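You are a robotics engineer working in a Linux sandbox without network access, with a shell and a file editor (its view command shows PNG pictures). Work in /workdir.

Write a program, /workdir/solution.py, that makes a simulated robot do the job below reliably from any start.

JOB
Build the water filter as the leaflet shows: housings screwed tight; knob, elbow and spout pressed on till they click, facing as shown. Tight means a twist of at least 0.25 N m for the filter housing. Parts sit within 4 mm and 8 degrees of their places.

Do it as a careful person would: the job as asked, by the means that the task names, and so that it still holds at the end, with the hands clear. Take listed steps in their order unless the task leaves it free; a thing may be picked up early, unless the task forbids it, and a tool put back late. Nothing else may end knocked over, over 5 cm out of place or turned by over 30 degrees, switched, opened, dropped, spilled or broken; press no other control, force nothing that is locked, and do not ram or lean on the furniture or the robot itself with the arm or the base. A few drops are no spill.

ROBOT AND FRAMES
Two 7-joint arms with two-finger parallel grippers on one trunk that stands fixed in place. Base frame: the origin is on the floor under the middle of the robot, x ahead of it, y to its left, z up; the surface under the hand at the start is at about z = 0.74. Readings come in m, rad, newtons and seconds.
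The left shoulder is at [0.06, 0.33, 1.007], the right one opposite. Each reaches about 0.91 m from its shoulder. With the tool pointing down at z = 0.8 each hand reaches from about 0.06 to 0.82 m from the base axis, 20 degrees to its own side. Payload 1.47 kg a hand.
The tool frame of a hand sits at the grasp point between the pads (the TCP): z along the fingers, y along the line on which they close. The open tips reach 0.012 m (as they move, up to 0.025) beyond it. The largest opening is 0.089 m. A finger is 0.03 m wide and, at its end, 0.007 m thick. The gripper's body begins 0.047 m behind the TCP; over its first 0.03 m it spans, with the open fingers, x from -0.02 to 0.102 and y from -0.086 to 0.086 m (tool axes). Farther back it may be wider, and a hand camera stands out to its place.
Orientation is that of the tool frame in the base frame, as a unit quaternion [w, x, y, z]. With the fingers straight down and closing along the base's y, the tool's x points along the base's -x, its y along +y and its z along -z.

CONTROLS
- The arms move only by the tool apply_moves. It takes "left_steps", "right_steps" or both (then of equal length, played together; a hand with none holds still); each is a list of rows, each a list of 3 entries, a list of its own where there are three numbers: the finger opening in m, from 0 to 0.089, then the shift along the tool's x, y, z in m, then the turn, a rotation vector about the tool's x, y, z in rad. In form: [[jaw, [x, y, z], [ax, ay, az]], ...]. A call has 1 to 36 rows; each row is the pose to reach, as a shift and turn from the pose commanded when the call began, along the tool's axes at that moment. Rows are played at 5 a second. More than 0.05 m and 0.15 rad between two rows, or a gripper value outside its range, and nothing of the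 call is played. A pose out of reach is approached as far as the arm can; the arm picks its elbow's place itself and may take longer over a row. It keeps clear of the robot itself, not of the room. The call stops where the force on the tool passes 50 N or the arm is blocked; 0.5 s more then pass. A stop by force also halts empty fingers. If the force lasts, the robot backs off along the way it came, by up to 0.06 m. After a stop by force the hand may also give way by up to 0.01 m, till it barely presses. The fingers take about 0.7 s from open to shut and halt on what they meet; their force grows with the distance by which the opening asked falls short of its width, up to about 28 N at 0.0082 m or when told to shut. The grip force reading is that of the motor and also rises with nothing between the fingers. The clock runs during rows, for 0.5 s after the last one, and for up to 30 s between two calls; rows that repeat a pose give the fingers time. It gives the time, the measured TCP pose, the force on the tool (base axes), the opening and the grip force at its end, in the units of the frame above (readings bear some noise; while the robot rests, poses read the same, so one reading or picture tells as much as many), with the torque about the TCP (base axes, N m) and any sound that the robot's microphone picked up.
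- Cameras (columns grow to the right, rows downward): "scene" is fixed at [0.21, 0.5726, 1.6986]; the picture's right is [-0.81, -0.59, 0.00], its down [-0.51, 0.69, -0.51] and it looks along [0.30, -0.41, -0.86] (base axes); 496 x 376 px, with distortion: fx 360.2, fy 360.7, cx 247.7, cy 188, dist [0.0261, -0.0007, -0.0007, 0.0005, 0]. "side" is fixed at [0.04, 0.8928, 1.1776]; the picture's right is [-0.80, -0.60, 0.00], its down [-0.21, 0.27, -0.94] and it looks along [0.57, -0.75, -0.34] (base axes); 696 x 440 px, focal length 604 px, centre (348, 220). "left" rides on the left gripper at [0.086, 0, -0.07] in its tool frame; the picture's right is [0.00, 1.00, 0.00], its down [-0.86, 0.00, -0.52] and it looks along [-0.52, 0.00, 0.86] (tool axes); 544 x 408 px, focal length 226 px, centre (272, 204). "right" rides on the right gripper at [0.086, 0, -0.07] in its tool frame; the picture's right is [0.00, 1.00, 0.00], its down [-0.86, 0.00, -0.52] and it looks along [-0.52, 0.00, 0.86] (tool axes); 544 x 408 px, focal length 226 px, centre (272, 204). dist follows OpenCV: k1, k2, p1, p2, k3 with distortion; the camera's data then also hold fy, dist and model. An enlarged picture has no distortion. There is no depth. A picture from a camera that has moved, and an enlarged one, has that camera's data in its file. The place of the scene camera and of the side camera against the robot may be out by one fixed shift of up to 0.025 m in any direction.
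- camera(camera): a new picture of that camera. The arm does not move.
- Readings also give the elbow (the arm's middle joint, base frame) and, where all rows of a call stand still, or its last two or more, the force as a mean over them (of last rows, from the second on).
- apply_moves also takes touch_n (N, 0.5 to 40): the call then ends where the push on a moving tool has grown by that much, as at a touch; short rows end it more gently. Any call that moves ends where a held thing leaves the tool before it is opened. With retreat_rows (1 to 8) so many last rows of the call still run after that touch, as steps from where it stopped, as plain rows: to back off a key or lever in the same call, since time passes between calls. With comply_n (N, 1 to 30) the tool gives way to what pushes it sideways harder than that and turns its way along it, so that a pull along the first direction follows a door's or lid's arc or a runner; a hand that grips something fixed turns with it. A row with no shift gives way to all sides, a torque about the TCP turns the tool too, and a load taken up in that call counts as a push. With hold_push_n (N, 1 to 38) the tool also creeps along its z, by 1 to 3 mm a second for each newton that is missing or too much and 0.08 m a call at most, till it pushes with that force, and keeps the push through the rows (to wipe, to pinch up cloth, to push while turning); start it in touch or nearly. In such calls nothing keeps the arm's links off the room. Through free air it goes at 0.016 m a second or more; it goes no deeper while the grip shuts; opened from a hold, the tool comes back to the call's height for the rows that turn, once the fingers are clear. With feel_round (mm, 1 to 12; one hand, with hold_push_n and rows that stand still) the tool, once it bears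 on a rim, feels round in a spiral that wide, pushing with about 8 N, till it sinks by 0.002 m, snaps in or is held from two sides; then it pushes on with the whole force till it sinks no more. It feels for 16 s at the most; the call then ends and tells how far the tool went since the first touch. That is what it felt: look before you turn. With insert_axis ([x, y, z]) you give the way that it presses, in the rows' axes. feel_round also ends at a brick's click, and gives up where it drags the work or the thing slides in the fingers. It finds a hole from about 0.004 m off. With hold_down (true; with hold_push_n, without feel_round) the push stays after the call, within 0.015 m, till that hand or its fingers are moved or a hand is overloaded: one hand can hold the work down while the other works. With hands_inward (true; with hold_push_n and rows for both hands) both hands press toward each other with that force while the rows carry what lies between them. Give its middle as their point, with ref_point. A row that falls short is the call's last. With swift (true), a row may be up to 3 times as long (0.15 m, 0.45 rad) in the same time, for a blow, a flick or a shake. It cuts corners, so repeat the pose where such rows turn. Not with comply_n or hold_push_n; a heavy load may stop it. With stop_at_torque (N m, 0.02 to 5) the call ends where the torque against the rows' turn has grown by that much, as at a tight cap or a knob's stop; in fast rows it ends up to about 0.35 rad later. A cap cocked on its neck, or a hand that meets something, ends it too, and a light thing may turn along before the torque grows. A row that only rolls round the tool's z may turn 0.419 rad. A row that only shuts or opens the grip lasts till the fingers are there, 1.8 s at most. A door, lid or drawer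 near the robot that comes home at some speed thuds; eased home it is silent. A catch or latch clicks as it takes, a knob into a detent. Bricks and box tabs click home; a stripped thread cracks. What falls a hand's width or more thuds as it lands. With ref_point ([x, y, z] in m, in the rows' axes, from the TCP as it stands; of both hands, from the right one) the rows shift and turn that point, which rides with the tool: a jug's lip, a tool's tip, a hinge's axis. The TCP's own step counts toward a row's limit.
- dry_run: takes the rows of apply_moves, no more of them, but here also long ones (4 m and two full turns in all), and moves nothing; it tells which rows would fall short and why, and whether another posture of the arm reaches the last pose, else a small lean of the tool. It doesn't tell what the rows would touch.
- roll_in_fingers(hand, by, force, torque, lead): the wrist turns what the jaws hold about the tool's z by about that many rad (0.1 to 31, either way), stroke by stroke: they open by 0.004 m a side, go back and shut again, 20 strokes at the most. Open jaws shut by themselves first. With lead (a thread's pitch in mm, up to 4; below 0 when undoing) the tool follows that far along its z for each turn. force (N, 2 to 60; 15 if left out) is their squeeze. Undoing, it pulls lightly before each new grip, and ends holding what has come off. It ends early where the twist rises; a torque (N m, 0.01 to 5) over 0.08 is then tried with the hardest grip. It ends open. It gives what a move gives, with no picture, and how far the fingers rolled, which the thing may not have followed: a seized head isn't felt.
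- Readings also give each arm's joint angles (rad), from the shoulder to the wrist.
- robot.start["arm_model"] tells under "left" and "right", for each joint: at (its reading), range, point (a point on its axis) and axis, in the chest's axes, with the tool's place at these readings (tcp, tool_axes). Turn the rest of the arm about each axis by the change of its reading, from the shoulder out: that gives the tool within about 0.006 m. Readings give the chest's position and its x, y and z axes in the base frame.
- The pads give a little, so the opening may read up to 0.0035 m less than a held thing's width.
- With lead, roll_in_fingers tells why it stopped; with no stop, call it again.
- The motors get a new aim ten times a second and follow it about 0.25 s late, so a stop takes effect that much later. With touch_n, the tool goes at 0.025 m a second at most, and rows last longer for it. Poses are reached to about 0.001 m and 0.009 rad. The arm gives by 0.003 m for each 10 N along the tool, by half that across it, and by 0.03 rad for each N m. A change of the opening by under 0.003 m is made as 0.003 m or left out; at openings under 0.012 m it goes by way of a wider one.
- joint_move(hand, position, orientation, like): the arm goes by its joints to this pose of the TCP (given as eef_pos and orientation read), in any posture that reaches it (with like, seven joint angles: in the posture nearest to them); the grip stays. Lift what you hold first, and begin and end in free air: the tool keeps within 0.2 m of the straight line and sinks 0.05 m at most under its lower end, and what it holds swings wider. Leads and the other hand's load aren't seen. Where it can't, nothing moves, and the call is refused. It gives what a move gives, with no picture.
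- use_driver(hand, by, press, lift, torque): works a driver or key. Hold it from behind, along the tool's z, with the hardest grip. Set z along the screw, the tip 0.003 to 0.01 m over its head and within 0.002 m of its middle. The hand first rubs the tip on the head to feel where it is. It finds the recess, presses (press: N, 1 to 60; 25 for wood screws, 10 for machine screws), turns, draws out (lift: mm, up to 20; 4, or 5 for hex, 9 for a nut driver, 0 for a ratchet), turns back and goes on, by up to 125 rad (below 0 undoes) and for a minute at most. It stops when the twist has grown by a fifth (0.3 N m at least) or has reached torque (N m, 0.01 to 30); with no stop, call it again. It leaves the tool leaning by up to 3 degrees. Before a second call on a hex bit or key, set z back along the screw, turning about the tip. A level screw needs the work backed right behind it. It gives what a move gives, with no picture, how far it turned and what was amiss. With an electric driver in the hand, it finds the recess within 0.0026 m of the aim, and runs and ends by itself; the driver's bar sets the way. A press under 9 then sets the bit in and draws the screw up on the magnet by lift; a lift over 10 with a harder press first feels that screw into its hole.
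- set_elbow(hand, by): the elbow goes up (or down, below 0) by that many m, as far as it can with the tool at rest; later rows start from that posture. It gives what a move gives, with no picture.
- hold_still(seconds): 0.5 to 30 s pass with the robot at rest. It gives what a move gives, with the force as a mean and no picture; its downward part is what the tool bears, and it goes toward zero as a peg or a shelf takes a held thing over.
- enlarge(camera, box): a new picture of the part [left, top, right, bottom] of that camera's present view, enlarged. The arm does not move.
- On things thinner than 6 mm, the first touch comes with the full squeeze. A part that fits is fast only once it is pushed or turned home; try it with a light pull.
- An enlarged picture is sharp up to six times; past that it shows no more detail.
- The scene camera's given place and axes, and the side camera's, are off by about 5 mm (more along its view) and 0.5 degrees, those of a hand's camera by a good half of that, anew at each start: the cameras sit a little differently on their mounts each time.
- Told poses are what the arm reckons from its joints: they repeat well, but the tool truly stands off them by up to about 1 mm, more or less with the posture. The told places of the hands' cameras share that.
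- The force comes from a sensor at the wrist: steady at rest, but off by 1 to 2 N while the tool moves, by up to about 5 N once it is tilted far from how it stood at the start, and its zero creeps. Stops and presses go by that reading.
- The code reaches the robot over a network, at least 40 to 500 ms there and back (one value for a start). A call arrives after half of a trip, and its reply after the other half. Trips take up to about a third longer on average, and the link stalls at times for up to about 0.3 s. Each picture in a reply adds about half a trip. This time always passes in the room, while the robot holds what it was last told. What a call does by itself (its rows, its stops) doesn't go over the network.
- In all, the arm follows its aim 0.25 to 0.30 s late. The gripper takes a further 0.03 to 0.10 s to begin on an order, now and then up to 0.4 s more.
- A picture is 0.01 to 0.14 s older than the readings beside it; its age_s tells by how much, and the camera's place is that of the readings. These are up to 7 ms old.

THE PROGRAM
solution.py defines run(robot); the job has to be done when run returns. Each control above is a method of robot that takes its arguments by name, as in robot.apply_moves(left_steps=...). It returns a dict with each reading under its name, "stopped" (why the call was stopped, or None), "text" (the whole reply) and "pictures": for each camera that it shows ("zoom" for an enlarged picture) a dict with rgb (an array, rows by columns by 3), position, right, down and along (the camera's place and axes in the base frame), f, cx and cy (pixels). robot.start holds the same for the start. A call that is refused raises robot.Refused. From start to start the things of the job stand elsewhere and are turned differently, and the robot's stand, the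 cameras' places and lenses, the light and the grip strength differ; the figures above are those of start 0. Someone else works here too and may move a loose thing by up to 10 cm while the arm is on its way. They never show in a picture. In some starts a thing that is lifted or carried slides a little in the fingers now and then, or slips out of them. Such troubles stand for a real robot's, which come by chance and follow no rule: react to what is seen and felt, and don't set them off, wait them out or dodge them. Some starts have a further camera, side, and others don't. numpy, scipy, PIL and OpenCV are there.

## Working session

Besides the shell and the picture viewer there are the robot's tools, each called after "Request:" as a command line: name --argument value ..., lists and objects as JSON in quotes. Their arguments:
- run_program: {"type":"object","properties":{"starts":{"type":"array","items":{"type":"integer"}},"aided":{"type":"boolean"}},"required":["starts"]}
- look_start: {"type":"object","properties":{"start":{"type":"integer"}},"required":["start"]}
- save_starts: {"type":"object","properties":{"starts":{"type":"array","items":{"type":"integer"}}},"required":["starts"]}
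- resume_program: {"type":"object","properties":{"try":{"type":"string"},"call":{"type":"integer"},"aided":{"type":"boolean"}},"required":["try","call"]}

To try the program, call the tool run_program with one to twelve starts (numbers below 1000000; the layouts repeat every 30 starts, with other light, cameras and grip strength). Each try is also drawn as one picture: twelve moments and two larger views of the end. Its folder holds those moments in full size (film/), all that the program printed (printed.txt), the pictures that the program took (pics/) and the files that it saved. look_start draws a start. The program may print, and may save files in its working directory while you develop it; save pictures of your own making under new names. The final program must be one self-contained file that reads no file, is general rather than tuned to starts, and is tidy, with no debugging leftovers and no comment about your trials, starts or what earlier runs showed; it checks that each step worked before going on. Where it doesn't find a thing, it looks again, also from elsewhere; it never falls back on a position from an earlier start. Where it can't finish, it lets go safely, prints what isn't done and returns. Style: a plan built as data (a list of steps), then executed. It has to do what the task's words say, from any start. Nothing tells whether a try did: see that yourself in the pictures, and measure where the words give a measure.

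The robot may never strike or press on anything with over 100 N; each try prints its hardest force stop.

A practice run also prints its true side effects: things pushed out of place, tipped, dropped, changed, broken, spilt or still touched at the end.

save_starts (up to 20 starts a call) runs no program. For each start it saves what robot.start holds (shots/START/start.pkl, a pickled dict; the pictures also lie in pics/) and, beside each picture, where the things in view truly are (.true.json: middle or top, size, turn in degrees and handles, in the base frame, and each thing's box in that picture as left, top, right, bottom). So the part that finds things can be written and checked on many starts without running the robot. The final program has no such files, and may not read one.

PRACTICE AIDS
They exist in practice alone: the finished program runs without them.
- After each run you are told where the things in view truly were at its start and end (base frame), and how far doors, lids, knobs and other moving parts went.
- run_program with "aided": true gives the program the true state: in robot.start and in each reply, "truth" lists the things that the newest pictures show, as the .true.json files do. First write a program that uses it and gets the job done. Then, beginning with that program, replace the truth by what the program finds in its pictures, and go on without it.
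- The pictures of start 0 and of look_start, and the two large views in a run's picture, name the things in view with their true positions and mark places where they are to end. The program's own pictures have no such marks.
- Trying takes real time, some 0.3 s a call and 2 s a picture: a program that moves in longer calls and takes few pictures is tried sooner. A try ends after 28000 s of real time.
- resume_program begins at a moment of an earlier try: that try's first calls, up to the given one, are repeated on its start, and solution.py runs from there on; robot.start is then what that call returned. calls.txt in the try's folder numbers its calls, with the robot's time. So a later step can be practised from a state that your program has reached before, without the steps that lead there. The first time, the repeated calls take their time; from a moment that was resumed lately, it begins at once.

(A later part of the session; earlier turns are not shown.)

Request:
run_program --starts '[328,323,304,307,310,301,303,308,313,314,316,325]'

```text
start 328: the program ran to its end; ended at 2392 s after 894 calls; force stops 0; side effects: none; picture: runs/029_start328/film.png
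truly, at the start (base frame, m): sealing ring middle [0.708, 0.247, 0.762], turned -86.0 degrees; white cartridge middle [0.357, 0.302, 0.777], turned 178.0 degrees; end plug middle [0.593, 0.606, 0.749], turned -74.0 degrees; sealing ring middle [0.715, 0.163, 0.762], turned -86.0 degrees; black cartridge middle [0.353, 0.361, 0.777], turned 55.0 degrees; end plug middle [0.587, 0.385, 0.749], turned 76.0 degrees; sealing ring middle [0.721, 0.078, 0.762], turned -86.0 degrees; blue cartridge middle [0.622, 0.496, 0.777], turned 10.0 degrees; end plug middle [0.684, 0.402, 0.749], turned -117.0 degrees; drip cup middle [0.415, 0.116, 0.75], turned 80.0 degrees; drip grate middle [0.513, 0.427, 0.747], turned 11.0 degrees; filter housing middle [0.352, -0.132, 0.767], turned 57.0 degrees; filter housing middle [0.609, -0.343, 0.767], turned 75.0 degrees; filter housing middle [0.342, -0.245, 0.767], turned 173.0 degrees; tap knob middle [0.532, -0.124, 0.749], turned 28.0 degrees; inlet elbow middle [0.67, -0.241, 0.759], turned -126.0 degrees
truly, at the end (base frame, m): sealing ring middle [0.59, 0.27, 0.774], turned -168.0 degrees; white cartridge middle [0.59, 0.27, 0.809], turned -106.0 degrees; end plug middle [0.589, 0.1, 0.847], turned -125.0 degrees; sealing ring middle [0.589, 0.186, 0.774], turned 5.0 degrees; black cartridge middle [0.59, 0.185, 0.809], turned 83.0 degrees; end plug middle [0.59, 0.27, 0.847], turned 76.0 degrees; sealing ring middle [0.59, 0.101, 0.774], turned -46.0 degrees; blue cartridge middle [0.59, 0.1, 0.809], turned -41.0 degrees; end plug middle [0.59, 0.185, 0.847], turned -131.0 degrees; drip cup middle [0.53, 0.02, 0.782], turned 80.0 degrees; drip grate middle [0.53, 0.019, 0.793], turned -61.0 degrees; filter housing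 middle [0.59, 0.271, 0.825], turned -135.0 degrees; filter housing middle [0.59, 0.186, 0.825], turned -127.0 degrees; filter housing middle [0.59, 0.101, 0.825], turned 77.0 degrees; tap knob middle [0.519, 0.101, 0.786], turned 58.0 degrees; inlet elbow middle [0.519, 0.296, 0.795], turned -90.0 degrees
/workdir/runs/029_start328
blue cartridge into the : the blue cartridge slipped out of the fingers
plug into the white cart: the end plug did not come between the fingers
elbow pressed into the i: the left hand was stopped on its way
elbow pressed into the i: the left hand was stopped on its way
elbow pressed into the i: the left hand cannot reach its place
elbow pressed into the i: the inlet elbow slipped out of the fingers
The water filter is built.

start 323: the program ran to its end; ended at 1657 s after 662 calls; force stops 0; side effects: none; picture: runs/029_start323/film.png
truly, at the start (base frame, m): sealing ring middle [0.735, 0.132, 0.762], turned -88.0 degrees; white cartridge middle [0.459, 0.472, 0.777], turned -150.0 degrees; end plug middle [0.749, 0.36, 0.749], turned -36.0 degrees; sealing ring middle [0.738, 0.047, 0.762], turned -88.0 degrees; black cartridge middle [0.375, 0.511, 0.777], turned -43.0 degrees; end plug middle [0.392, 0.159, 0.749], turned -27.0 degrees; sealing ring middle [0.741, -0.038, 0.762], turned -88.0 degrees; blue cartridge middle [0.41, 0.341, 0.777], turned 45.0 degrees; end plug middle [0.715, 0.418, 0.749], turned -175.0 degrees; drip cup middle [0.663, 0.339, 0.75], turned 94.0 degrees; drip grate middle [0.63, 0.428, 0.747], turned -106.0 degrees; filter housing middle [0.432, -0.154, 0.767], turned 32.0 degrees; filter housing middle [0.481, -0.322, 0.767], turned -164.0 degrees; filter housing middle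 [0.652, -0.336, 0.767], turned -176.0 degrees; tap knob middle [0.766, -0.195, 0.749], turned -75.0 degrees; inlet elbow middle [0.43, -0.259, 0.748], turned 102.0 degrees
truly, at the end (base frame, m): sealing ring middle [0.591, 0.22, 0.774], turned 174.0 degrees; white cartridge middle [0.589, 0.22, 0.809], turned 180.0 degrees; end plug middle [0.589, 0.049, 0.847], turned -20.0 degrees; sealing ring middle [0.591, 0.135, 0.774], turned -29.0 degrees; black cartridge middle [0.589, 0.134, 0.809], turned -87.0 degrees; end plug middle [0.589, 0.219, 0.847], turned -12.0 degrees; sealing ring middle [0.59, 0.05, 0.774], turned 13.0 degrees; blue cartridge middle [0.589, 0.049, 0.809], turned 16.0 degrees; end plug middle [0.589, 0.134, 0.847], turned 170.0 degrees; drip cup middle [0.529, -0.031, 0.782], turned 47.0 degrees; drip grate middle [0.528, -0.031, 0.793], turned -166.0 degrees; filter housing middle [0.59, 0.22, 0.825], turned -126.0 degrees; filter housing middle [0.59, 0.05, 0.825], turned -81.0 degrees; filter housing middle [0.59, 0.135, 0.825], turned -125.0 degrees; tap knob middle [0.519, 0.05, 0.786], turned 1.0 degrees; inlet elbow middle [0.519, 0.245, 0.795], turned -89.0 degrees
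/workdir/runs/029_start323
The water filter is built.

start 304: the program ran to its end; ended at 1608 s after 735 calls; force stops 0; side effects: none; picture: runs/029_start304/film.png
truly, at the start (base frame, m): sealing ring middle [0.7, 0.034, 0.762], turned -90.0 degrees; white cartridge middle [0.773, 0.45, 0.777], turned -1.0 degrees; end plug middle [0.686, 0.26, 0.749], turned -145.0 degrees; sealing ring middle [0.7, -0.051, 0.762], turned -90.0 degrees; black cartridge middle [0.398, 0.341, 0.777], turned -147.0 degrees; end plug middle [0.644, 0.474, 0.749], turned 92.0 degrees; sealing ring middle [0.701, -0.136, 0.762], turned -90.0 degrees; blue cartridge middle [0.429, 0.071, 0.777], turned -6.0 degrees; end plug middle [0.745, 0.127, 0.749], turned 38.0 degrees; drip cup middle [0.623, 0.329, 0.75], turned -10.0 degrees; drip grate middle [0.345, 0.09, 0.747], turned 135.0 degrees; filter housing middle [0.388, -0.232, 0.767], turned -114.0 degrees; filter housing middle [0.39, -0.061, 0.767], turned -67.0 degrees; filter housing middle [0.367, -0.401, 0.767], turned 142.0 degrees; tap knob middle [0.735, -0.217, 0.749], turned -75.0 degrees; inlet elbow middle [0.592, -0.285, 0.76], turned -168.0 degrees
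truly, at the end (base frame, m): sealing ring middle [0.589, -0.05, 0.774], turned -27.0 degrees; white cartridge middle [0.589, 0.119, 0.809], turned 14.0 degrees; end plug middle [0.59, 0.119, 0.847], turned -161.0 degrees; sealing ring middle [0.589, 0.035, 0.774], turned -154.0 degrees; black cartridge middle [0.589, 0.035, 0.809], turned -179.0 degrees; end plug middle [0.589, 0.034, 0.847], turned 48.0 degrees; sealing ring middle [0.59, 0.119, 0.774], turned -140.0 degrees; blue cartridge middle [0.59, -0.05, 0.809], turned -18.0 degrees; end plug middle [0.59, -0.051, 0.847], turned 68.0 degrees; drip cup middle [0.53, -0.131, 0.782], turned -39.0 degrees; drip grate middle [0.53, -0.131, 0.793], turned 135.0 degrees; filter housing middle [0.59, 0.035, 0.825], turned 24.0 degrees; filter housing middle [0.59, 0.12, 0.825], turned -45.0 degrees; filter housing middle [0.59, -0.05, 0.825], turned 31.0 degrees; tap knob middle [0.519, -0.05, 0.786], turned -81.0 degrees; inlet elbow middle [0.519, 0.145, 0.795], turned -91.0 degrees
/workdir/runs/029_start304
housing screwed onto the: the left hand cannot reach its place
knob pressed onto the va: the tap knob did not come between the fingers
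The water filter is built.

start 307: the program ran to its end; ended at 1750 s after 735 calls; force stops 0; side effects: none; picture: runs/029_start307/film.png
truly, at the start (base frame, m): sealing ring middle [0.703, 0.096, 0.762], turned -91.0 degrees; white cartridge middle [0.515, 0.325, 0.777], turned 95.0 degrees; end plug middle [0.714, 0.206, 0.749], turned -9.0 degrees; sealing ring middle [0.701, 0.011, 0.762], turned -91.0 degrees; black cartridge middle [0.544, 0.499, 0.777], turned -115.0 degrees; end plug middle [0.623, 0.497, 0.749], turned 150.0 degrees; sealing ring middle [0.699, -0.074, 0.762], turned -91.0 degrees; blue cartridge middle [0.344, 0.293, 0.777], turned 37.0 degrees; end plug middle [0.548, 0.403, 0.749], turned 125.0 degrees; drip cup middle [0.606, 0.326, 0.75], turned -96.0 degrees; drip grate middle [0.381, 0.162, 0.747], turned 2.0 degrees; filter housing middle [0.313, -0.262, 0.767], turned -127.0 degrees; filter housing middle [0.506, -0.201, 0.767], turned -67.0 degrees; filter housing middle [0.4, -0.442, 0.767], turned 17.0 degrees; tap knob middle [0.817, -0.194, 0.749], turned -128.0 degrees; inlet elbow middle [0.692, -0.201, 0.76], turned 72.0 degrees
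truly, at the end (base frame, m): sealing ring middle [0.589, 0.169, 0.774], turned 0.0 degrees; white cartridge middle [0.59, 0.169, 0.809], turned 79.0 degrees; end plug middle [0.59, 0.169, 0.847], turned -9.0 degrees; sealing ring middle [0.591, -0.001, 0.774], turned 149.0 degrees; black cartridge middle [0.59, 0.084, 0.809], turned -160.0 degrees; end plug middle [0.59, 0.0, 0.847], turned 102.0 degrees; sealing ring middle [0.589, 0.085, 0.774], turned -147.0 degrees; blue cartridge middle [0.59, 0.0, 0.809], turned 78.0 degrees; end plug middle [0.589, 0.084, 0.847], turned 96.0 degrees; drip cup middle [0.53, -0.081, 0.782], turned -126.0 degrees; drip grate middle [0.531, -0.081, 0.793], turned 136.0 degrees; filter housing middle [0.59, 0.0, 0.825], turned -65.0 degrees; filter housing middle [0.59, 0.085, 0.825], turned 21.0 degrees; filter housing middle [0.59, 0.17, 0.825], turned -125.0 degrees; tap knob middle [0.519, 0.0, 0.786], turned -84.0 degrees; inlet elbow middle [0.519, 0.195, 0.795], turned -90.0 degrees
/workdir/runs/029_start307
housing screwed onto the: the filter housing is not where it was
spout pressed into the o: the spout does not come free
The water filter is built.

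start 310: the program ran to its end; ended at 1944 s after 738 calls; force stops 0; side effects: none; picture: runs/029_start310/film.png
truly, at the start (base frame, m): sealing ring middle [0.706, 0.045, 0.762], turned -87.0 degrees; white cartridge middle [0.467, 0.395, 0.777], turned -137.0 degrees; end plug middle [0.389, 0.087, 0.749], turned 44.0 degrees; sealing ring middle [0.71, -0.04, 0.762], turned -87.0 degrees; black cartridge middle [0.643, 0.167, 0.777], turned 76.0 degrees; end plug middle [0.509, 0.162, 0.749], turned -130.0 degrees; sealing ring middle [0.713, -0.125, 0.762], turned -87.0 degrees; blue cartridge middle [0.729, 0.14, 0.777], turned -33.0 degrees; end plug middle [0.433, 0.194, 0.749], turned -117.0 degrees; drip cup middle [0.739, 0.357, 0.75], turned -149.0 degrees; drip grate middle [0.642, 0.367, 0.747], turned 92.0 degrees; filter housing middle [0.446, -0.311, 0.767], turned -3.0 degrees; filter housing middle [0.508, -0.403, 0.767], turned 179.0 degrees; filter housing middle [0.504, -0.521, 0.767], turned -156.0 degrees; tap knob middle [0.703, -0.204, 0.749], turned -142.0 degrees; inlet elbow middle [0.632, -0.273, 0.76], turned 59.0 degrees
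truly, at the end (base frame, m): sealing ring middle [0.589, -0.101, 0.774], turned -162.0 degrees; white cartridge middle [0.591, 0.069, 0.809], turned -168.0 degrees; end plug middle [0.589, -0.016, 0.847], turned 59.0 degrees; sealing ring middle [0.59, -0.016, 0.774], turned -168.0 degrees; black cartridge middle [0.59, -0.016, 0.809], turned 60.0 degrees; end plug middle [0.591, 0.07, 0.847], turned -130.0 degrees; sealing ring middle [0.59, 0.069, 0.774], turned -151.0 degrees; blue cartridge middle [0.588, -0.101, 0.809], turned -78.0 degrees; end plug middle [0.588, -0.1, 0.847], turned 167.0 degrees; drip cup middle [0.528, -0.18, 0.782], turned 169.0 degrees; drip grate middle [0.529, -0.18, 0.793], turned -13.0 degrees; filter housing middle [0.59, -0.015, 0.825], turned -81.0 degrees; filter housing middle [0.589, -0.1, 0.825], turned -98.0 degrees; filter housing middle [0.591, 0.07, 0.825], turned -146.0 degrees; tap knob middle [0.518, -0.099, 0.786], turned -113.0 degrees; inlet elbow middle [0.52, 0.096, 0.795], turned -91.0 degrees
/workdir/runs/029_start310
spout pressed into the o: the spout faces the wrong way
The water filter is built.

start 301: the program ran to its end; ended at 1660 s after 651 calls; force stops 0; side effects: none; picture: runs/029_start301/film.png
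truly, at the start (base frame, m): sealing ring middle [0.743, 0.065, 0.762], turned -91.0 degrees; white cartridge middle [0.347, 0.234, 0.777], turned -57.0 degrees; end plug middle [0.693, 0.209, 0.749], turned -163.0 degrees; sealing ring middle [0.742, -0.02, 0.762], turned -91.0 degrees; black cartridge middle [0.752, 0.295, 0.777], turned -139.0 degrees; end plug middle [0.633, 0.396, 0.749], turned -72.0 degrees; sealing ring middle [0.742, -0.105, 0.762], turned -91.0 degrees; blue cartridge middle [0.453, 0.379, 0.777], turned 69.0 degrees; end plug middle [0.608, 0.204, 0.749], turned 66.0 degrees; drip cup middle [0.534, 0.303, 0.75], turned -17.0 degrees; drip grate middle [0.526, 0.2, 0.747], turned -97.0 degrees; filter housing middle [0.551, -0.514, 0.767], turned 179.0 degrees; filter housing middle [0.304, -0.363, 0.767], turned -90.0 degrees; filter housing middle [0.418, -0.343, 0.767], turned -81.0 degrees; tap knob middle [0.712, -0.227, 0.749], turned 21.0 degrees; inlet elbow middle [0.426, -0.076, 0.748], turned -66.0 degrees
truly, at the end (base frame, m): sealing ring middle [0.589, 0.07, 0.774], turned -44.0 degrees; white cartridge middle [0.59, 0.07, 0.809], turned 18.0 degrees; end plug middle [0.59, -0.016, 0.847], turned -178.0 degrees; sealing ring middle [0.59, -0.101, 0.774], turned -145.0 degrees; black cartridge middle [0.59, -0.016, 0.809], turned -137.0 degrees; end plug middle [0.59, -0.1, 0.847], turned -117.0 degrees; sealing ring middle [0.589, -0.016, 0.774], turned 58.0 degrees; blue cartridge middle [0.589, -0.1, 0.809], turned -48.0 degrees; end plug middle [0.59, 0.069, 0.847], turned 83.0 degrees; drip cup middle [0.53, -0.181, 0.782], turned -61.0 degrees; drip grate middle [0.531, -0.181, 0.793], turned 158.0 degrees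; filter housing middle [0.589, 0.07, 0.825], turned -142.0 degrees; filter housing middle [0.589, -0.015, 0.825], turned -75.0 degrees; filter housing middle [0.59, -0.1, 0.825], turned -50.0 degrees; tap knob middle [0.519, -0.1, 0.786], turned 52.0 degrees; inlet elbow middle [0.518, 0.095, 0.795], turned -90.0 degrees
/workdir/runs/029_start301
housing screwed onto the: the filter housing is not where it was
The water filter is built.

start 303: the program ran to its end; ended at 1542 s after 658 calls; force stops 0; side effects: none; picture: runs/029_start303/film.png
truly, at the start (base frame, m): sealing ring middle [0.709, 0.132, 0.762], turned -88.0 degrees; white cartridge middle [0.538, 0.283, 0.777], turned 51.0 degrees; end plug middle [0.59, 0.4, 0.749], turned 114.0 degrees; sealing ring middle [0.712, 0.047, 0.762], turned -88.0 degrees; black cartridge middle [0.839, 0.448, 0.777], turned 147.0 degrees; end plug middle [0.477, 0.38, 0.749], turned -17.0 degrees; sealing ring middle [0.714, -0.038, 0.762], turned -88.0 degrees; blue cartridge middle [0.426, 0.031, 0.777], turned 86.0 degrees; end plug middle [0.548, 0.495, 0.749], turned -10.0 degrees; drip cup middle [0.699, 0.261, 0.75], turned 117.0 degrees; drip grate middle [0.703, 0.43, 0.747], turned -165.0 degrees; filter housing middle [0.463, -0.312, 0.767], turned 2.0 degrees; filter housing middle [0.461, -0.22, 0.767], turned -14.0 degrees; filter housing middle [0.624, -0.438, 0.767], turned 58.0 degrees; tap knob middle [0.335, -0.007, 0.749], turned 137.0 degrees; inlet elbow middle [0.692, -0.421, 0.748], turned 47.0 degrees
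truly, at the end (base frame, m): sealing ring middle [0.59, 0.17, 0.774], turned 179.0 degrees; white cartridge middle [0.589, 0.17, 0.809], turned 50.0 degrees; end plug middle [0.589, 0.171, 0.847], turned 99.0 degrees; sealing ring middle [0.59, 0.085, 0.774], turned 179.0 degrees; black cartridge middle [0.589, 0.086, 0.809], turned 163.0 degrees; end plug middle [0.589, 0.086, 0.847], turned -47.0 degrees; sealing ring middle [0.589, 0.001, 0.774], turned -121.0 degrees; blue cartridge middle [0.589, 0.001, 0.809], turned 101.0 degrees; end plug middle [0.589, 0.001, 0.847], turned -56.0 degrees; drip cup middle [0.528, -0.08, 0.782], turned 88.0 degrees; drip grate middle [0.528, -0.079, 0.793], turned 150.0 degrees; filter housing middle [0.589, 0.001, 0.825], turned -49.0 degrees; filter housing middle [0.589, 0.086, 0.825], turned -141.0 degrees; filter housing middle [0.589, 0.171, 0.825], turned -124.0 degrees; tap knob middle [0.518, 0.001, 0.786], turned -43.0 degrees; inlet elbow middle [0.518, 0.196, 0.795], turned -89.0 degrees
/workdir/runs/029_start303
The water filter is built.

start 308: the program ran to its end; ended at 1550 s after 693 calls; force stops 0; side effects: none; picture: runs/029_start308/film.png
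truly, at the start (base frame, m): sealing ring middle [0.723, 0.14, 0.762], turned -91.0 degrees; white cartridge middle [0.596, 0.389, 0.777], turned -75.0 degrees; end plug middle [0.765, 0.432, 0.749], turned 90.0 degrees; sealing ring middle [0.721, 0.055, 0.762], turned -91.0 degrees; black cartridge middle [0.369, 0.389, 0.777], turned -177.0 degrees; end plug middle [0.807, 0.35, 0.749], turned -21.0 degrees; sealing ring middle [0.719, -0.03, 0.762], turned -91.0 degrees; blue cartridge middle [0.386, 0.153, 0.777], turned 14.0 degrees; end plug middle [0.548, 0.459, 0.749], turned -127.0 degrees; drip cup middle [0.701, 0.268, 0.75], turned 94.0 degrees; drip grate middle [0.696, 0.348, 0.747], turned 4.0 degrees; filter housing middle [0.32, -0.264, 0.767], turned 129.0 degrees; filter housing middle [0.476, -0.286, 0.789], turned -77.0 degrees; filter housing middle [0.393, -0.386, 0.767], turned -31.0 degrees; tap knob middle [0.523, -0.181, 0.749], turned -102.0 degrees; inlet elbow middle [0.421, -0.127, 0.748], turned 60.0 degrees
truly, at the end (base frame, m): sealing ring middle [0.591, 0.17, 0.774], turned -178.0 degrees; white cartridge middle [0.589, 0.171, 0.809], turned -90.0 degrees; end plug middle [0.589, 0.086, 0.847], turned -14.0 degrees; sealing ring middle [0.589, 0.086, 0.774], turned -15.0 degrees; black cartridge middle [0.589, 0.086, 0.809], turned -177.0 degrees; end plug middle [0.588, 0.001, 0.847], turned 9.0 degrees; sealing ring middle [0.589, 0.001, 0.774], turned -167.0 degrees; blue cartridge middle [0.588, 0.001, 0.809], turned 14.0 degrees; end plug middle [0.59, 0.171, 0.847], turned -156.0 degrees; drip cup middle [0.527, -0.079, 0.782], turned 79.0 degrees; drip grate middle [0.527, -0.078, 0.793], turned -113.0 degrees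; filter housing middle [0.589, 0.086, 0.825], turned -142.0 degrees; filter housing middle [0.59, 0.171, 0.825], turned -16.0 degrees; filter housing middle [0.589, 0.001, 0.825], turned -135.0 degrees; tap knob middle [0.518, 0.001, 0.786], turned 2.0 degrees; inlet elbow middle [0.519, 0.196, 0.795], turned -91.0 degrees
/workdir/runs/029_start308
elbow pressed into the i: the inlet elbow slipped out of the fingers
grate onto the cup: the drip grate slipped out of the fingers
The water filter is built.

start 313: the program ran to its end; ended at 1429 s after 681 calls; force stops 0; side effects: none; picture: runs/029_start313/film.png
truly, at the start (base frame, m): sealing ring middle [0.709, 0.22, 0.762], turned -94.0 degrees; white cartridge middle [0.393, 0.157, 0.777], turned -73.0 degrees; end plug middle [0.365, 0.259, 0.749], turned -170.0 degrees; sealing ring middle [0.703, 0.135, 0.762], turned -94.0 degrees; black cartridge middle [0.65, 0.379, 0.777], turned 115.0 degrees; end plug middle [0.425, 0.072, 0.749], turned -12.0 degrees; sealing ring middle [0.697, 0.051, 0.762], turned -94.0 degrees; blue cartridge middle [0.452, 0.397, 0.777], turned -88.0 degrees; end plug middle [0.602, 0.462, 0.749], turned -7.0 degrees; drip cup middle [0.641, 0.58, 0.75], turned 85.0 degrees; drip grate middle [0.386, 0.557, 0.747], turned 86.0 degrees; filter housing middle [0.392, -0.164, 0.767], turned -26.0 degrees; filter housing middle [0.75, -0.339, 0.767], turned -152.0 degrees; filter housing middle [0.359, -0.284, 0.767], turned 30.0 degrees; tap knob middle [0.423, -0.008, 0.749], turned -127.0 degrees; inlet elbow middle [0.578, -0.103, 0.748], turned -82.0 degrees
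truly, at the end (base frame, m): sealing ring middle [0.589, 0.22, 0.774], turned -134.0 degrees; white cartridge middle [0.589, 0.22, 0.809], turned -58.0 degrees; end plug middle [0.59, 0.05, 0.847], turned -170.0 degrees; sealing ring middle [0.589, 0.136, 0.774], turned -24.0 degrees; black cartridge middle [0.59, 0.135, 0.809], turned 101.0 degrees; end plug middle [0.589, 0.22, 0.847], turned 3.0 degrees; sealing ring middle [0.589, 0.05, 0.774], turned -117.0 degrees; blue cartridge middle [0.59, 0.05, 0.809], turned -133.0 degrees; end plug middle [0.59, 0.135, 0.847], turned -37.0 degrees; drip cup middle [0.529, -0.03, 0.782], turned 40.0 degrees; drip grate middle [0.529, -0.03, 0.793], turned 11.0 degrees; filter housing middle [0.59, 0.135, 0.825], turned -127.0 degrees; filter housing middle [0.59, 0.22, 0.825], turned -131.0 degrees; filter housing middle [0.59, 0.05, 0.825], turned -58.0 degrees; tap knob middle [0.519, 0.05, 0.786], turned -144.0 degrees; inlet elbow middle [0.519, 0.245, 0.795], turned -90.0 degrees
/workdir/runs/029_start313
knob pressed onto the va: the tap knob did not come between the fingers
The water filter is built.

start 314: the program ran to its end; ended at 1599 s after 723 calls; force stops 0; side effects: none; picture: runs/029_start314/film.png
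truly, at the start (base frame, m): sealing ring middle [0.702, 0.252, 0.762], turned -87.0 degrees; white cartridge middle [0.685, 0.439, 0.777], turned -65.0 degrees; end plug middle [0.615, 0.488, 0.749], turned 72.0 degrees; sealing ring middle [0.705, 0.167, 0.762], turned -87.0 degrees; black cartridge middle [0.502, 0.61, 0.777], turned -56.0 degrees; end plug middle [0.391, 0.184, 0.749], turned 92.0 degrees; sealing ring middle [0.709, 0.082, 0.762], turned -87.0 degrees; blue cartridge middle [0.837, 0.456, 0.777], turned 46.0 degrees; end plug middle [0.627, 0.391, 0.749], turned -87.0 degrees; drip cup middle [0.502, 0.385, 0.75], turned 83.0 degrees; drip grate middle [0.616, 0.63, 0.747], turned 106.0 degrees; filter housing middle [0.388, 0.076, 0.767], turned -76.0 degrees; filter housing middle [0.83, -0.135, 0.767], turned 106.0 degrees; filter housing middle [0.536, -0.102, 0.767], turned -2.0 degrees; tap knob middle [0.403, -0.105, 0.749], turned 177.0 degrees; inlet elbow middle [0.438, -0.29, 0.748], turned -87.0 degrees
truly, at the end (base frame, m): sealing ring middle [0.589, 0.271, 0.774], turned -179.0 degrees; white cartridge middle [0.589, 0.27, 0.809], turned -100.0 degrees; end plug middle [0.59, 0.1, 0.847], turned 28.0 degrees; sealing ring middle [0.589, 0.185, 0.774], turned -11.0 degrees; black cartridge middle [0.589, 0.185, 0.809], turned -102.0 degrees; end plug middle [0.59, 0.185, 0.847], turned 107.0 degrees; sealing ring middle [0.589, 0.1, 0.774], turned -161.0 degrees; blue cartridge middle [0.59, 0.1, 0.809], turned 61.0 degrees; end plug middle [0.589, 0.269, 0.847], turned -115.0 degrees; drip cup middle [0.53, 0.019, 0.782], turned 52.0 degrees; drip grate middle [0.53, 0.018, 0.793], turned 47.0 degrees; filter housing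 middle [0.589, 0.27, 0.825], turned -126.0 degrees; filter housing middle [0.59, 0.1, 0.825], turned -141.0 degrees; filter housing middle [0.59, 0.185, 0.825], turned -118.0 degrees; tap knob middle [0.519, 0.1, 0.786], turned 12.0 degrees; inlet elbow middle [0.518, 0.295, 0.795], turned -90.0 degrees
/workdir/runs/029_start314
plug into the white cart: the end plug did not come between the fingers
The water filter is built.

start 316: the program ran to its end; ended at 1477 s after 686 calls; force stops 0; side effects: none; picture: runs/029_start316/film.png
truly, at the start (base frame, m): sealing ring middle [0.71, 0.206, 0.762], turned -88.0 degrees; white cartridge middle [0.849, 0.331, 0.777], turned 143.0 degrees; end plug middle [0.428, 0.149, 0.749], turned -166.0 degrees; sealing ring middle [0.713, 0.121, 0.762], turned -88.0 degrees; black cartridge middle [0.466, 0.439, 0.777], turned 30.0 degrees; end plug middle [0.861, 0.218, 0.749], turned 4.0 degrees; sealing ring middle [0.715, 0.037, 0.762], turned -88.0 degrees; blue cartridge middle [0.385, 0.316, 0.777], turned 119.0 degrees; end plug middle [0.776, 0.459, 0.749], turned 100.0 degrees; drip cup middle [0.67, 0.367, 0.75], turned -137.0 degrees; drip grate middle [0.528, 0.297, 0.747], turned -53.0 degrees; filter housing middle [0.388, -0.392, 0.767], turned 72.0 degrees; filter housing middle [0.352, -0.248, 0.767], turned 102.0 degrees; filter housing middle [0.425, -0.129, 0.767], turned 146.0 degrees; tap knob middle [0.542, -0.207, 0.749], turned 27.0 degrees; inlet elbow middle [0.551, -0.261, 0.748], turned -104.0 degrees
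truly, at the end (base frame, m): sealing ring middle [0.59, 0.171, 0.774], turned -172.0 degrees; white cartridge middle [0.59, 0.17, 0.809], turned 169.0 degrees; end plug middle [0.59, 0.171, 0.847], turned -152.0 degrees; sealing ring middle [0.589, 0.086, 0.774], turned -175.0 degrees; black cartridge middle [0.59, 0.085, 0.809], turned -15.0 degrees; end plug middle [0.59, 0.001, 0.847], turned 64.0 degrees; sealing ring middle [0.589, 0.001, 0.774], turned 1.0 degrees; blue cartridge middle [0.59, 0.001, 0.809], turned 118.0 degrees; end plug middle [0.59, 0.086, 0.847], turned 151.0 degrees; drip cup middle [0.53, -0.079, 0.782], turned -167.0 degrees; drip grate middle [0.531, -0.079, 0.793], turned -23.0 degrees; filter housing middle [0.59, 0.001, 0.825], turned -66.0 degrees; filter housing middle [0.59, 0.086, 0.825], turned -141.0 degrees; filter housing middle [0.59, 0.171, 0.825], turned -128.0 degrees; tap knob middle [0.519, 0.001, 0.786], turned 57.0 degrees; inlet elbow middle [0.519, 0.196, 0.795], turned -91.0 degrees
/workdir/runs/029_start316
housing screwed onto the: the filter housing is not where it was
spout pressed into the o: the spout faces the wrong way
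The water filter is built.

start 325: the program ran to its end; ended at 1875 s after 775 calls; force stops 0; side effects: none; picture: runs/029_start325/film.png
truly, at the start (base frame, m): sealing ring middle [0.71, 0.228, 0.762], turned -93.0 degrees; white cartridge middle [0.443, 0.435, 0.777], turned -163.0 degrees; end plug middle [0.703, 0.335, 0.749], turned 51.0 degrees; sealing ring middle [0.706, 0.143, 0.762], turned -93.0 degrees; black cartridge middle [0.697, 0.608, 0.777], turned 0.0 degrees; end plug middle [0.648, 0.473, 0.749], turned -143.0 degrees; sealing ring middle [0.702, 0.058, 0.762], turned -93.0 degrees; blue cartridge middle [0.346, 0.361, 0.777], turned 29.0 degrees; end plug middle [0.452, 0.584, 0.749], turned -107.0 degrees; drip cup middle [0.871, 0.427, 0.75], turned -128.0 degrees; drip grate middle [0.607, 0.391, 0.747], turned 176.0 degrees; filter housing middle [0.386, -0.026, 0.767], turned -45.0 degrees; filter housing middle [0.463, -0.329, 0.767], turned -84.0 degrees; filter housing middle [0.637, -0.317, 0.767], turned 57.0 degrees; tap knob middle [0.522, -0.055, 0.749], turned 2.0 degrees; inlet elbow middle [0.57, -0.128, 0.748], turned -75.0 degrees
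truly, at the end (base frame, m): sealing ring middle [0.589, 0.27, 0.774], turned -126.0 degrees; white cartridge middle [0.59, 0.269, 0.809], turned 165.0 degrees; end plug middle [0.59, 0.269, 0.847], turned 36.0 degrees; sealing ring middle [0.589, 0.185, 0.774], turned -127.0 degrees; black cartridge middle [0.59, 0.185, 0.809], turned 0.0 degrees; end plug middle [0.59, 0.185, 0.847], turned -174.0 degrees; sealing ring middle [0.59, 0.1, 0.774], turned -133.0 degrees; blue cartridge middle [0.589, 0.099, 0.809], turned -97.0 degrees; end plug middle [0.589, 0.099, 0.847], turned -167.0 degrees; drip cup middle [0.529, 0.02, 0.782], turned -100.0 degrees; drip grate middle [0.528, 0.019, 0.793], turned 96.0 degrees; filter housing middle [0.59, 0.27, 0.825], turned -126.0 degrees; filter housing middle [0.59, 0.185, 0.825], turned -126.0 degrees; filter housing middle [0.589, 0.1, 0.825], turned -141.0 degrees; tap knob middle [0.518, 0.1, 0.786], turned 32.0 degrees; inlet elbow middle [0.519, 0.295, 0.795], turned -89.0 degrees
/workdir/runs/029_start325
blue cartridge into the : the blue cartridge slipped out of the fingers
elbow pressed into the i: the inlet elbow slipped out of the fingers
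The water filter is built.
```

```bash
cd /workdir; ls runs/029_start328 | grep -v '^v[0-9]'; ls runs/029_start328/film; for n in 328 323 304 307 310 301 303 308 313 314 316 325; do echo -n "$n: "; grep 'SIGHT spout' runs/029_start$n/log.txt | tail -1; done; grep -v '^  \.' runs/029_start328/log.txt | grep -n -B12 -A3 'PRINT elbow' | cut -c1-330
```

```text
calls.txt
film
film.png
log.txt
pics
printed.txt
solution.py
00_0s.png
01_56s.png
02_104s.png
03_207s.png
04_338s.png
05_517s.png
06_713s.png
07_966s.png
08_1238s.png
09_1565s.png
10_1998s.png
11_2392s.png
328: [816 2370s] SIGHT spout 0.4406976368033168 [0.6    0.0203 0.789 ] yaw 0.2
323: [606 1642s] SIGHT spout 0.4501904811523599 [ 0.5997 -0.0304  0.7894] yaw 1.1
304: [671 1596s] SIGHT spout 0.6154915001001231 [ 0.6003 -0.1307  0.7897] yaw 0.0
307: [678 1738s] SIGHT spout 0.336759831399908 [ 0.6007 -0.0831  0.789 ] yaw -0.6
310: [683 1928s] SIGHT spout 0.576017497393596 [ 0.5993 -0.1797  0.7891] yaw 2.7
301: [601 1645s] SIGHT spout 0.4971337248425099 [ 0.5998 -0.1801  0.7895] yaw -0.1
303: [607 1529s] SIGHT spout 0.40803289650321134 [ 0.5975 -0.0798  0.7892] yaw 0.3
308: [636 1539s] SIGHT spout 0.45637003452798225 [ 0.5983 -0.0797  0.7892] yaw 0.0
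313: [626 1417s] SIGHT spout 0.49974012298864773 [ 0.5994 -0.0292  0.7894] yaw -0.5
314: [666 1581s] SIGHT spout 0.5427689702885264 [0.6009 0.0197 0.7896] yaw 1.7
316: [634 1466s] SIGHT spout 0.5219954676612109 [ 0.5989 -0.0788  0.7888] yaw -0.1
325: [709 1857s] SIGHT spout 0.4115163406201821 [0.5986 0.0211 0.7888] yaw -0.7
622-[547 1568s] TAKE [0.4  0.   0.76] inlet elbow l c12.2 g4.5 w19 p-40 [yaw-167 lean50>yaw-90 lean40] to [0.519 0.287 0.775]
623-[548 1573s]   . r [ 0.335  -0.5167  1.0411] w50.9 F [-1.3  0.   0.1] J3 -0.0 J7 -1.8 E1.29 
624-[549 1579s]   . l [0.3522 0.0073 0.8416] w25.7 F [-0.1  0.5 -0.8] J3 1.7 J7 1.7 E1.20 
625-[550 1580s]   . l [0.3525 0.0074 0.8417] w25.7 F [-0.3  0.6 -0.9] J3 1.7 J7 1.7 E1.20 
626-[551 1580s] locate v90 inlet elbow  sup 0.78 col 0.80 moved [-1.3  0.1  0. ] [0.  0.  0.5] 
627-[551 1580s] SIGHT inlet elbow 0.7024354347670895 [ 0.4198 -0.0015  0.7495] yaw -89.5
628-[552 1582s]   . l [0.3512 0.0068 0.8416] w25.7 F [-0.3  0.4 -0.9] J3 1.7 J7 1.7 E1.20 
629-[553 1586s]   . l [0.3823 0.0024 0.7757] w25.7 F [-0.3  0.8 -0.9] J3 2.0 J7 1.8 E1.14 
630-[554 1588s]   . l [0.3838 0.0022 0.7711] w25.7 F [-0.3  0.8 -0.8] J3 2.0 J7 1.8 E1.14 
631-[555 1590s]   . l [0.3838 0.0021 0.7711] w18.7 F [-0.5  0.8 -0.9] J3 2.0 J7 1.8 E1.14 
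632-[556 1592s]   . l [0.3839 0.0026 0.8063] w18.7 F [-0.4  0.7 -1.2] J3 1.9 J7 1.7 E1.17 
633-[557 1597s]   . l [0.3556 0.0993 0.8523] w18.7 F [-0.6  0.5 -0.6] J3 2.5 J7 0.6 E1.30 stopped in row 11 (left hand): the arm was blocked (arm near the robot's body); the comman left hand out of reach, approached as far as the arm can: row 10 (row 10: the arm would meet the robot's body; short by 0.006 m and 0.07 rad)
634:[557 1597s] PRINT elbow pressed into the i: the left hand was stopped on its way
635-[558 1599s]   . l [0.3548 0.0985 0.9002] w18.7 F [-0.1  0.4 -0.6] J3 2.6 J7 0.0 E1.30 
636-[559 1602s]   . l [0.3379 0.4232 1.0088] w18.7 F [-0.2  0.4 -0.7] J3 2.2 J7 -3.1 E1.14  left hand out of reach, approached as far as the arm can: row 13 (row 13: joint 6, 7 at its end (1 is at the shoulder); short by 0.015 m and 0.07 rad)
637-[559 1602s] SHORT [-4.6 93.5 30.8] [-1.58  1.22  2.23  2.26  2.19 -1.65 -3.06]
--
679-[596 1738s] TAKE [0.4  0.   0.76] inlet elbow l c12.2 g4.5 w19 p-40 [yaw-167 lean50>yaw-90 lean40] to [0.519 0.287 0.775]
680-[597 1742s]   . l [0.3341 0.5159 1.0415] w27.6 F [ 0.2 -0.3 -0.5] J3 -0.0 J7 -1.8 E1.29 
681-[598 1748s]   . l [0.3527 0.0067 0.8412] w27.6 F [-0.3  0.2 -1. ] J3 1.7 J7 1.7 E1.20 
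682-[599 1750s]   . l [0.3529 0.0069 0.8412] w27.6 F [-0.2  0.3 -1.1] J3 1.7 J7 1.7 E1.20 
683-[600 1750s] locate v97 inlet elbow  sup 0.77 col 0.81 moved [ 0.3 -0.2  0. ] [-0. -0.  0.] 
684-[600 1750s] SIGHT inlet elbow 0.6945086486439694 [ 0.4213 -0.0019  0.7495] yaw -90.0
685-[601 1758s]   . l [0.3529 0.0069 0.8412] w27.6 F [-0.2  0.2 -1. ] J3 1.7 J7 1.7 E1.20 
686-[602 1762s]   . l [0.3842 0.0026 0.7749] w27.6 F [-0.4  0.5 -0.7] J3 1.9 J7 1.8 E1.14 
687-[603 1764s]   . l [0.3859 0.0018 0.7706] w27.6 F [-0.1  0.3 -0.6] J3 2.0 J7 1.8 E1.14 
688-[604 1765s]   . l [0.3859 0.0018 0.7706] w18.7 F [-0.1  0.1 -0.7] J3 2.0 J7 1.8 E1.14 
689-[605 1768s]   . l [0.3858 0.0018 0.806 ] w18.7 F [-0.1  0.4 -1. ] J3 1.8 J7 1.7 E1.17 
690-[606 1773s]   . l [0.3595 0.1036 0.8521] w18.7 F [ 0.3  0.3 -0.2] J3 2.6 J7 0.6 E1.30 stopped in row 11 (left hand): the arm was blocked (arm near the robot's body); the comman left hand out of reach, approached as far as the arm can: row 11 (row 11: the arm would meet the robot's body; short by 0.007 m and 0.087 rad)
691:[606 1773s] PRINT elbow pressed into the i: the left hand was stopped on its way
692-[607 1775s]   . l [0.3591 0.1028 0.9003] w18.7 F [ 0.3 -0.1 -0.9] J3 2.6 J7 0.1 E1.30 
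693-[608 1778s]   . l [0.3397 0.4235 1.0085] w18.7 F [ 0.2  0.  -0.5] J3 2.2 J7 -3.1 E1.14  left hand out of reach, approached as far as the arm can: row 13 (row 13: joint 6, 7 at its end (1 is at the shoulder); short by 0.016 m and 0.087 rad)
694-[608 1778s] SHORT [-6.4 93.2 31.1] [-1.57  1.23  2.22  2.26  2.19 -1.66 -3.06]
--
725-[637 1902s]   . l [0.384  0.0016 0.8064] w18.7 F [ 0.4  0.2 -0.7] J3 1.7 J7 2.2 E1.15 
726-[638 1906s]   . l [0.3528 0.0927 0.8527] w18.7 F [ 0.4  0.2 -0.3] J3 1.3 J7 2.5 E1.15  left hand out of reach, approached as far as the arm can: row 9 (row 9: the arm would meet the robot's body; short by 0.011 m and 0.122 rad)
727-[638 1906s] SHORT [165.7 215.8  -0.4] [-0.72 -1.1   1.33  2.94 -1.03 -0.75  2.48]
728-[639 1907s]   . l [0.3528 0.0925 0.8527] w18.7 F [ 0.6  0.1 -0.5] J3 1.3 J7 2.5 E1.15 
729-[640 1907s] locate v103 inlet elbow HELD sup 0.62 col 0.81 moved [-0.7 -0.1 10.7] [-0.6  3.   0. ] 
730-[640 1907s] held v103 inlet elbow True moved [-1.8  0.   0. ] [-0.1 -1.9 -1.2] 
731-[641 1912s]   . l [0.4362 0.2004 0.8539] w18.7 F [ 0.6  0.  -0.2] J3 1.9 J7 3.1 E1.28  left hand out of reach, approached as far as the arm can: row 12 (row 12: joint 7 at its end (1 is at the shoulder); short by 0.012 m and 0.07 rad)
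732-[641 1912s] SHORT [ 82.3 109.   -2.3] [-2.06 -0.34  1.86  2.58 -1.58 -0.84  3.06]
733-[642 1913s]   . l [0.4372 0.2017 0.8531] w18.7 F [ 0.5  0.2 -0.2] J3 1.8 J7 3.1 E1.27  left hand out of reach, approached as far as the arm can: row 1 (row 1: joint 7 at its end (1 is at the shoulder); short by 0.018 m and 0.087 rad)
734-[642 1913s] SHORT [ 81.3 107.7  -1.5] [-2.05 -0.37  1.84  2.58 -1.57 -0.88  3.06]
735-[643 1914s]   . l [0.4378 0.2036 0.8526] w18.7 F [ 0.7  0.4 -0.2] J3 1.9 J7 3.1 E1.27  left hand out of reach, approached as far as the arm can: row 1 (row 1: joint 7 at its end (1 is at the shoulder); short by 0.018 m and 0.087 rad)
736-[643 1914s] SHORT [ 80.7 105.8  -1. ] [-2.07 -0.39  1.85  2.57 -1.57 -0.9   3.05]
737:[643 1914s] PRINT elbow pressed into the i: the left hand cannot reach its place
738-[644 1916s]   . l [0.4377 0.2033 0.854 ] w18.7 F [ 0.7  0.3 -0.2] J3 1.8 J7 3.1 E1.27  left hand out of reach, approached as far as the arm can: row 1 (row 1: joint 7 at its end (1 is at the shoulder); short by 0.014 m and 0.0 rad)
739-[644 1916s] SHORT [ 0.1  0.3 46. ] [-2.06 -0.38  1.84  2.57 -1.57 -0.9   3.06]
740-[645 1920s]   . l [0.3681 0.4117 0.9784] w0.0 F [ 0.7 -0.3  0.6] J3 1.2 J7 1.9 E1.30 stopped in row 16 (left hand): the held thing left the tool; the commanded pose is now the heard: thud
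741-[646 1921s]   . l [0.3681 0.4118 0.9785] w19.9 F [ 0.6 -0.2  0.3] J3 1.2 J7 1.9 E1.30 
742:[646 1921s] PRINT elbow pressed into the i: the inlet elbow slipped out of the fingers
743-[647 1925s]   . l [0.3326 0.5167 1.0386] w19.9 F [ 0.7 -0.1  0.3] J3 1.7 J7 1.1 E1.30 
744-[648 1930s]   . l [0.3319 0.5165 1.0395] w19.9 F [0.6 0.1 0.2] J3 0.0 J7 -1.8 E1.29 
745-[649 1932s]   . l [0.2539 0.4989 0.9706] w88.8 F [0.7 0.3 0.2] J3 -0.4 J7 -2.3 E1.26 
```

```bash
cd /workdir; for r in 026 028 029; do for d in runs/${r}_start*; do b=$(grep -c 'was blocked' $d/log.txt); s=$(grep -c 'out of reach' $d/log.txt); m=$(grep -c "meet the robot" $d/log.txt); [ $s -gt 0 -o $b -gt 0 ] && echo "$d blocked $b short $s body $m"; done; done; grep -h 'out of reach' runs/029_start{304,301,303,307,308,310,313,314,316,323,325}/log.txt | cut -c1-250 | sed 's/left hand out of reach, approached as far as the arm can//; s/right hand out of reach, approached as far as the arm can//' | head -40
```

```text
runs/026_start21 blocked 0 short 2 body 0
runs/026_start26 blocked 1 short 0 body 0
runs/026_start29 blocked 0 short 1 body 0
runs/028_start215 blocked 0 short 5 body 0
runs/028_start229 blocked 0 short 1 body 0
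runs/029_start304 blocked 0 short 7 body 0
runs/029_start310 blocked 0 short 1 body 0
runs/029_start328 blocked 2 short 11 body 3
[374 909s]   . l [ 0.3651 -0.319   0.8491] w50.8 F [ 0.6 -0.7 -0.1] J3 3.1 J7 2.0 E1.20  : row 11 (row 11: joint 3 at its end (1 is at the shoulder); short by 0.009 m and 0.122 rad)
[377 911s]   . l [ 0.3654 -0.3181  0.849 ] w50.8 F [ 0.6  0.1 -0.2] J3 3.1 J7 2.0 E1.20  : row 1 (row 1: joint 3 at its end (1 is at the shoulder); short by 0.01 m and 0.14 rad)
[378 912s]   . l [ 0.3646 -0.3168  0.8486] w50.8 F [ 0.6 -0.4 -0.2] J3 3.1 J7 2.0 E1.20  : row 1 (row 1: joint 3 at its end (1 is at the shoulder); short by 0.01 m and 0.122 rad)
[379 913s]   . l [ 0.3651 -0.316   0.8485] w50.8 F [ 0.6 -0.2 -0.1] J3 3.1 J7 2.0 E1.20  : row 1 (row 1: joint 3 at its end (1 is at the shoulder); short by 0.01 m and 0.122 rad)
[380 914s]   . l [ 0.3657 -0.3145  0.8551] w50.8 F [ 0.7 -0.6 -0.4] J3 3.1 J7 2.0 E1.21  : row 1 (row 1: joint 3 at its end (1 is at the shoulder); short by 0.01 m and 0.0 rad)
[381 915s]   . l [ 0.3651 -0.2938  0.8588] w50.8 F [ 0.5 -0.1  0.1] J3 3.1 J7 2.0 E1.22  : row 1 (row 1: joint 3 at its end (1 is at the shoulder); short by 0.018 m and 0.052 rad)
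[550 1384s]   . l [0.3652 0.4434 1.0059] w48.0 F [0.9 0.7 0.1] J3 2.1 J7 -3.1 E1.14  : row 1 (row 1: joint 6, 7 at its end (1 is at the shoulder); short by 0.007 m and 0.052 rad)
[403 1148s]   . r [ 0.4308 -0.4025  0.8477] w66.0 F [-0.1  0.2  0.5] J3 -1.7 J7 1.8 E1.15  : row 1
```

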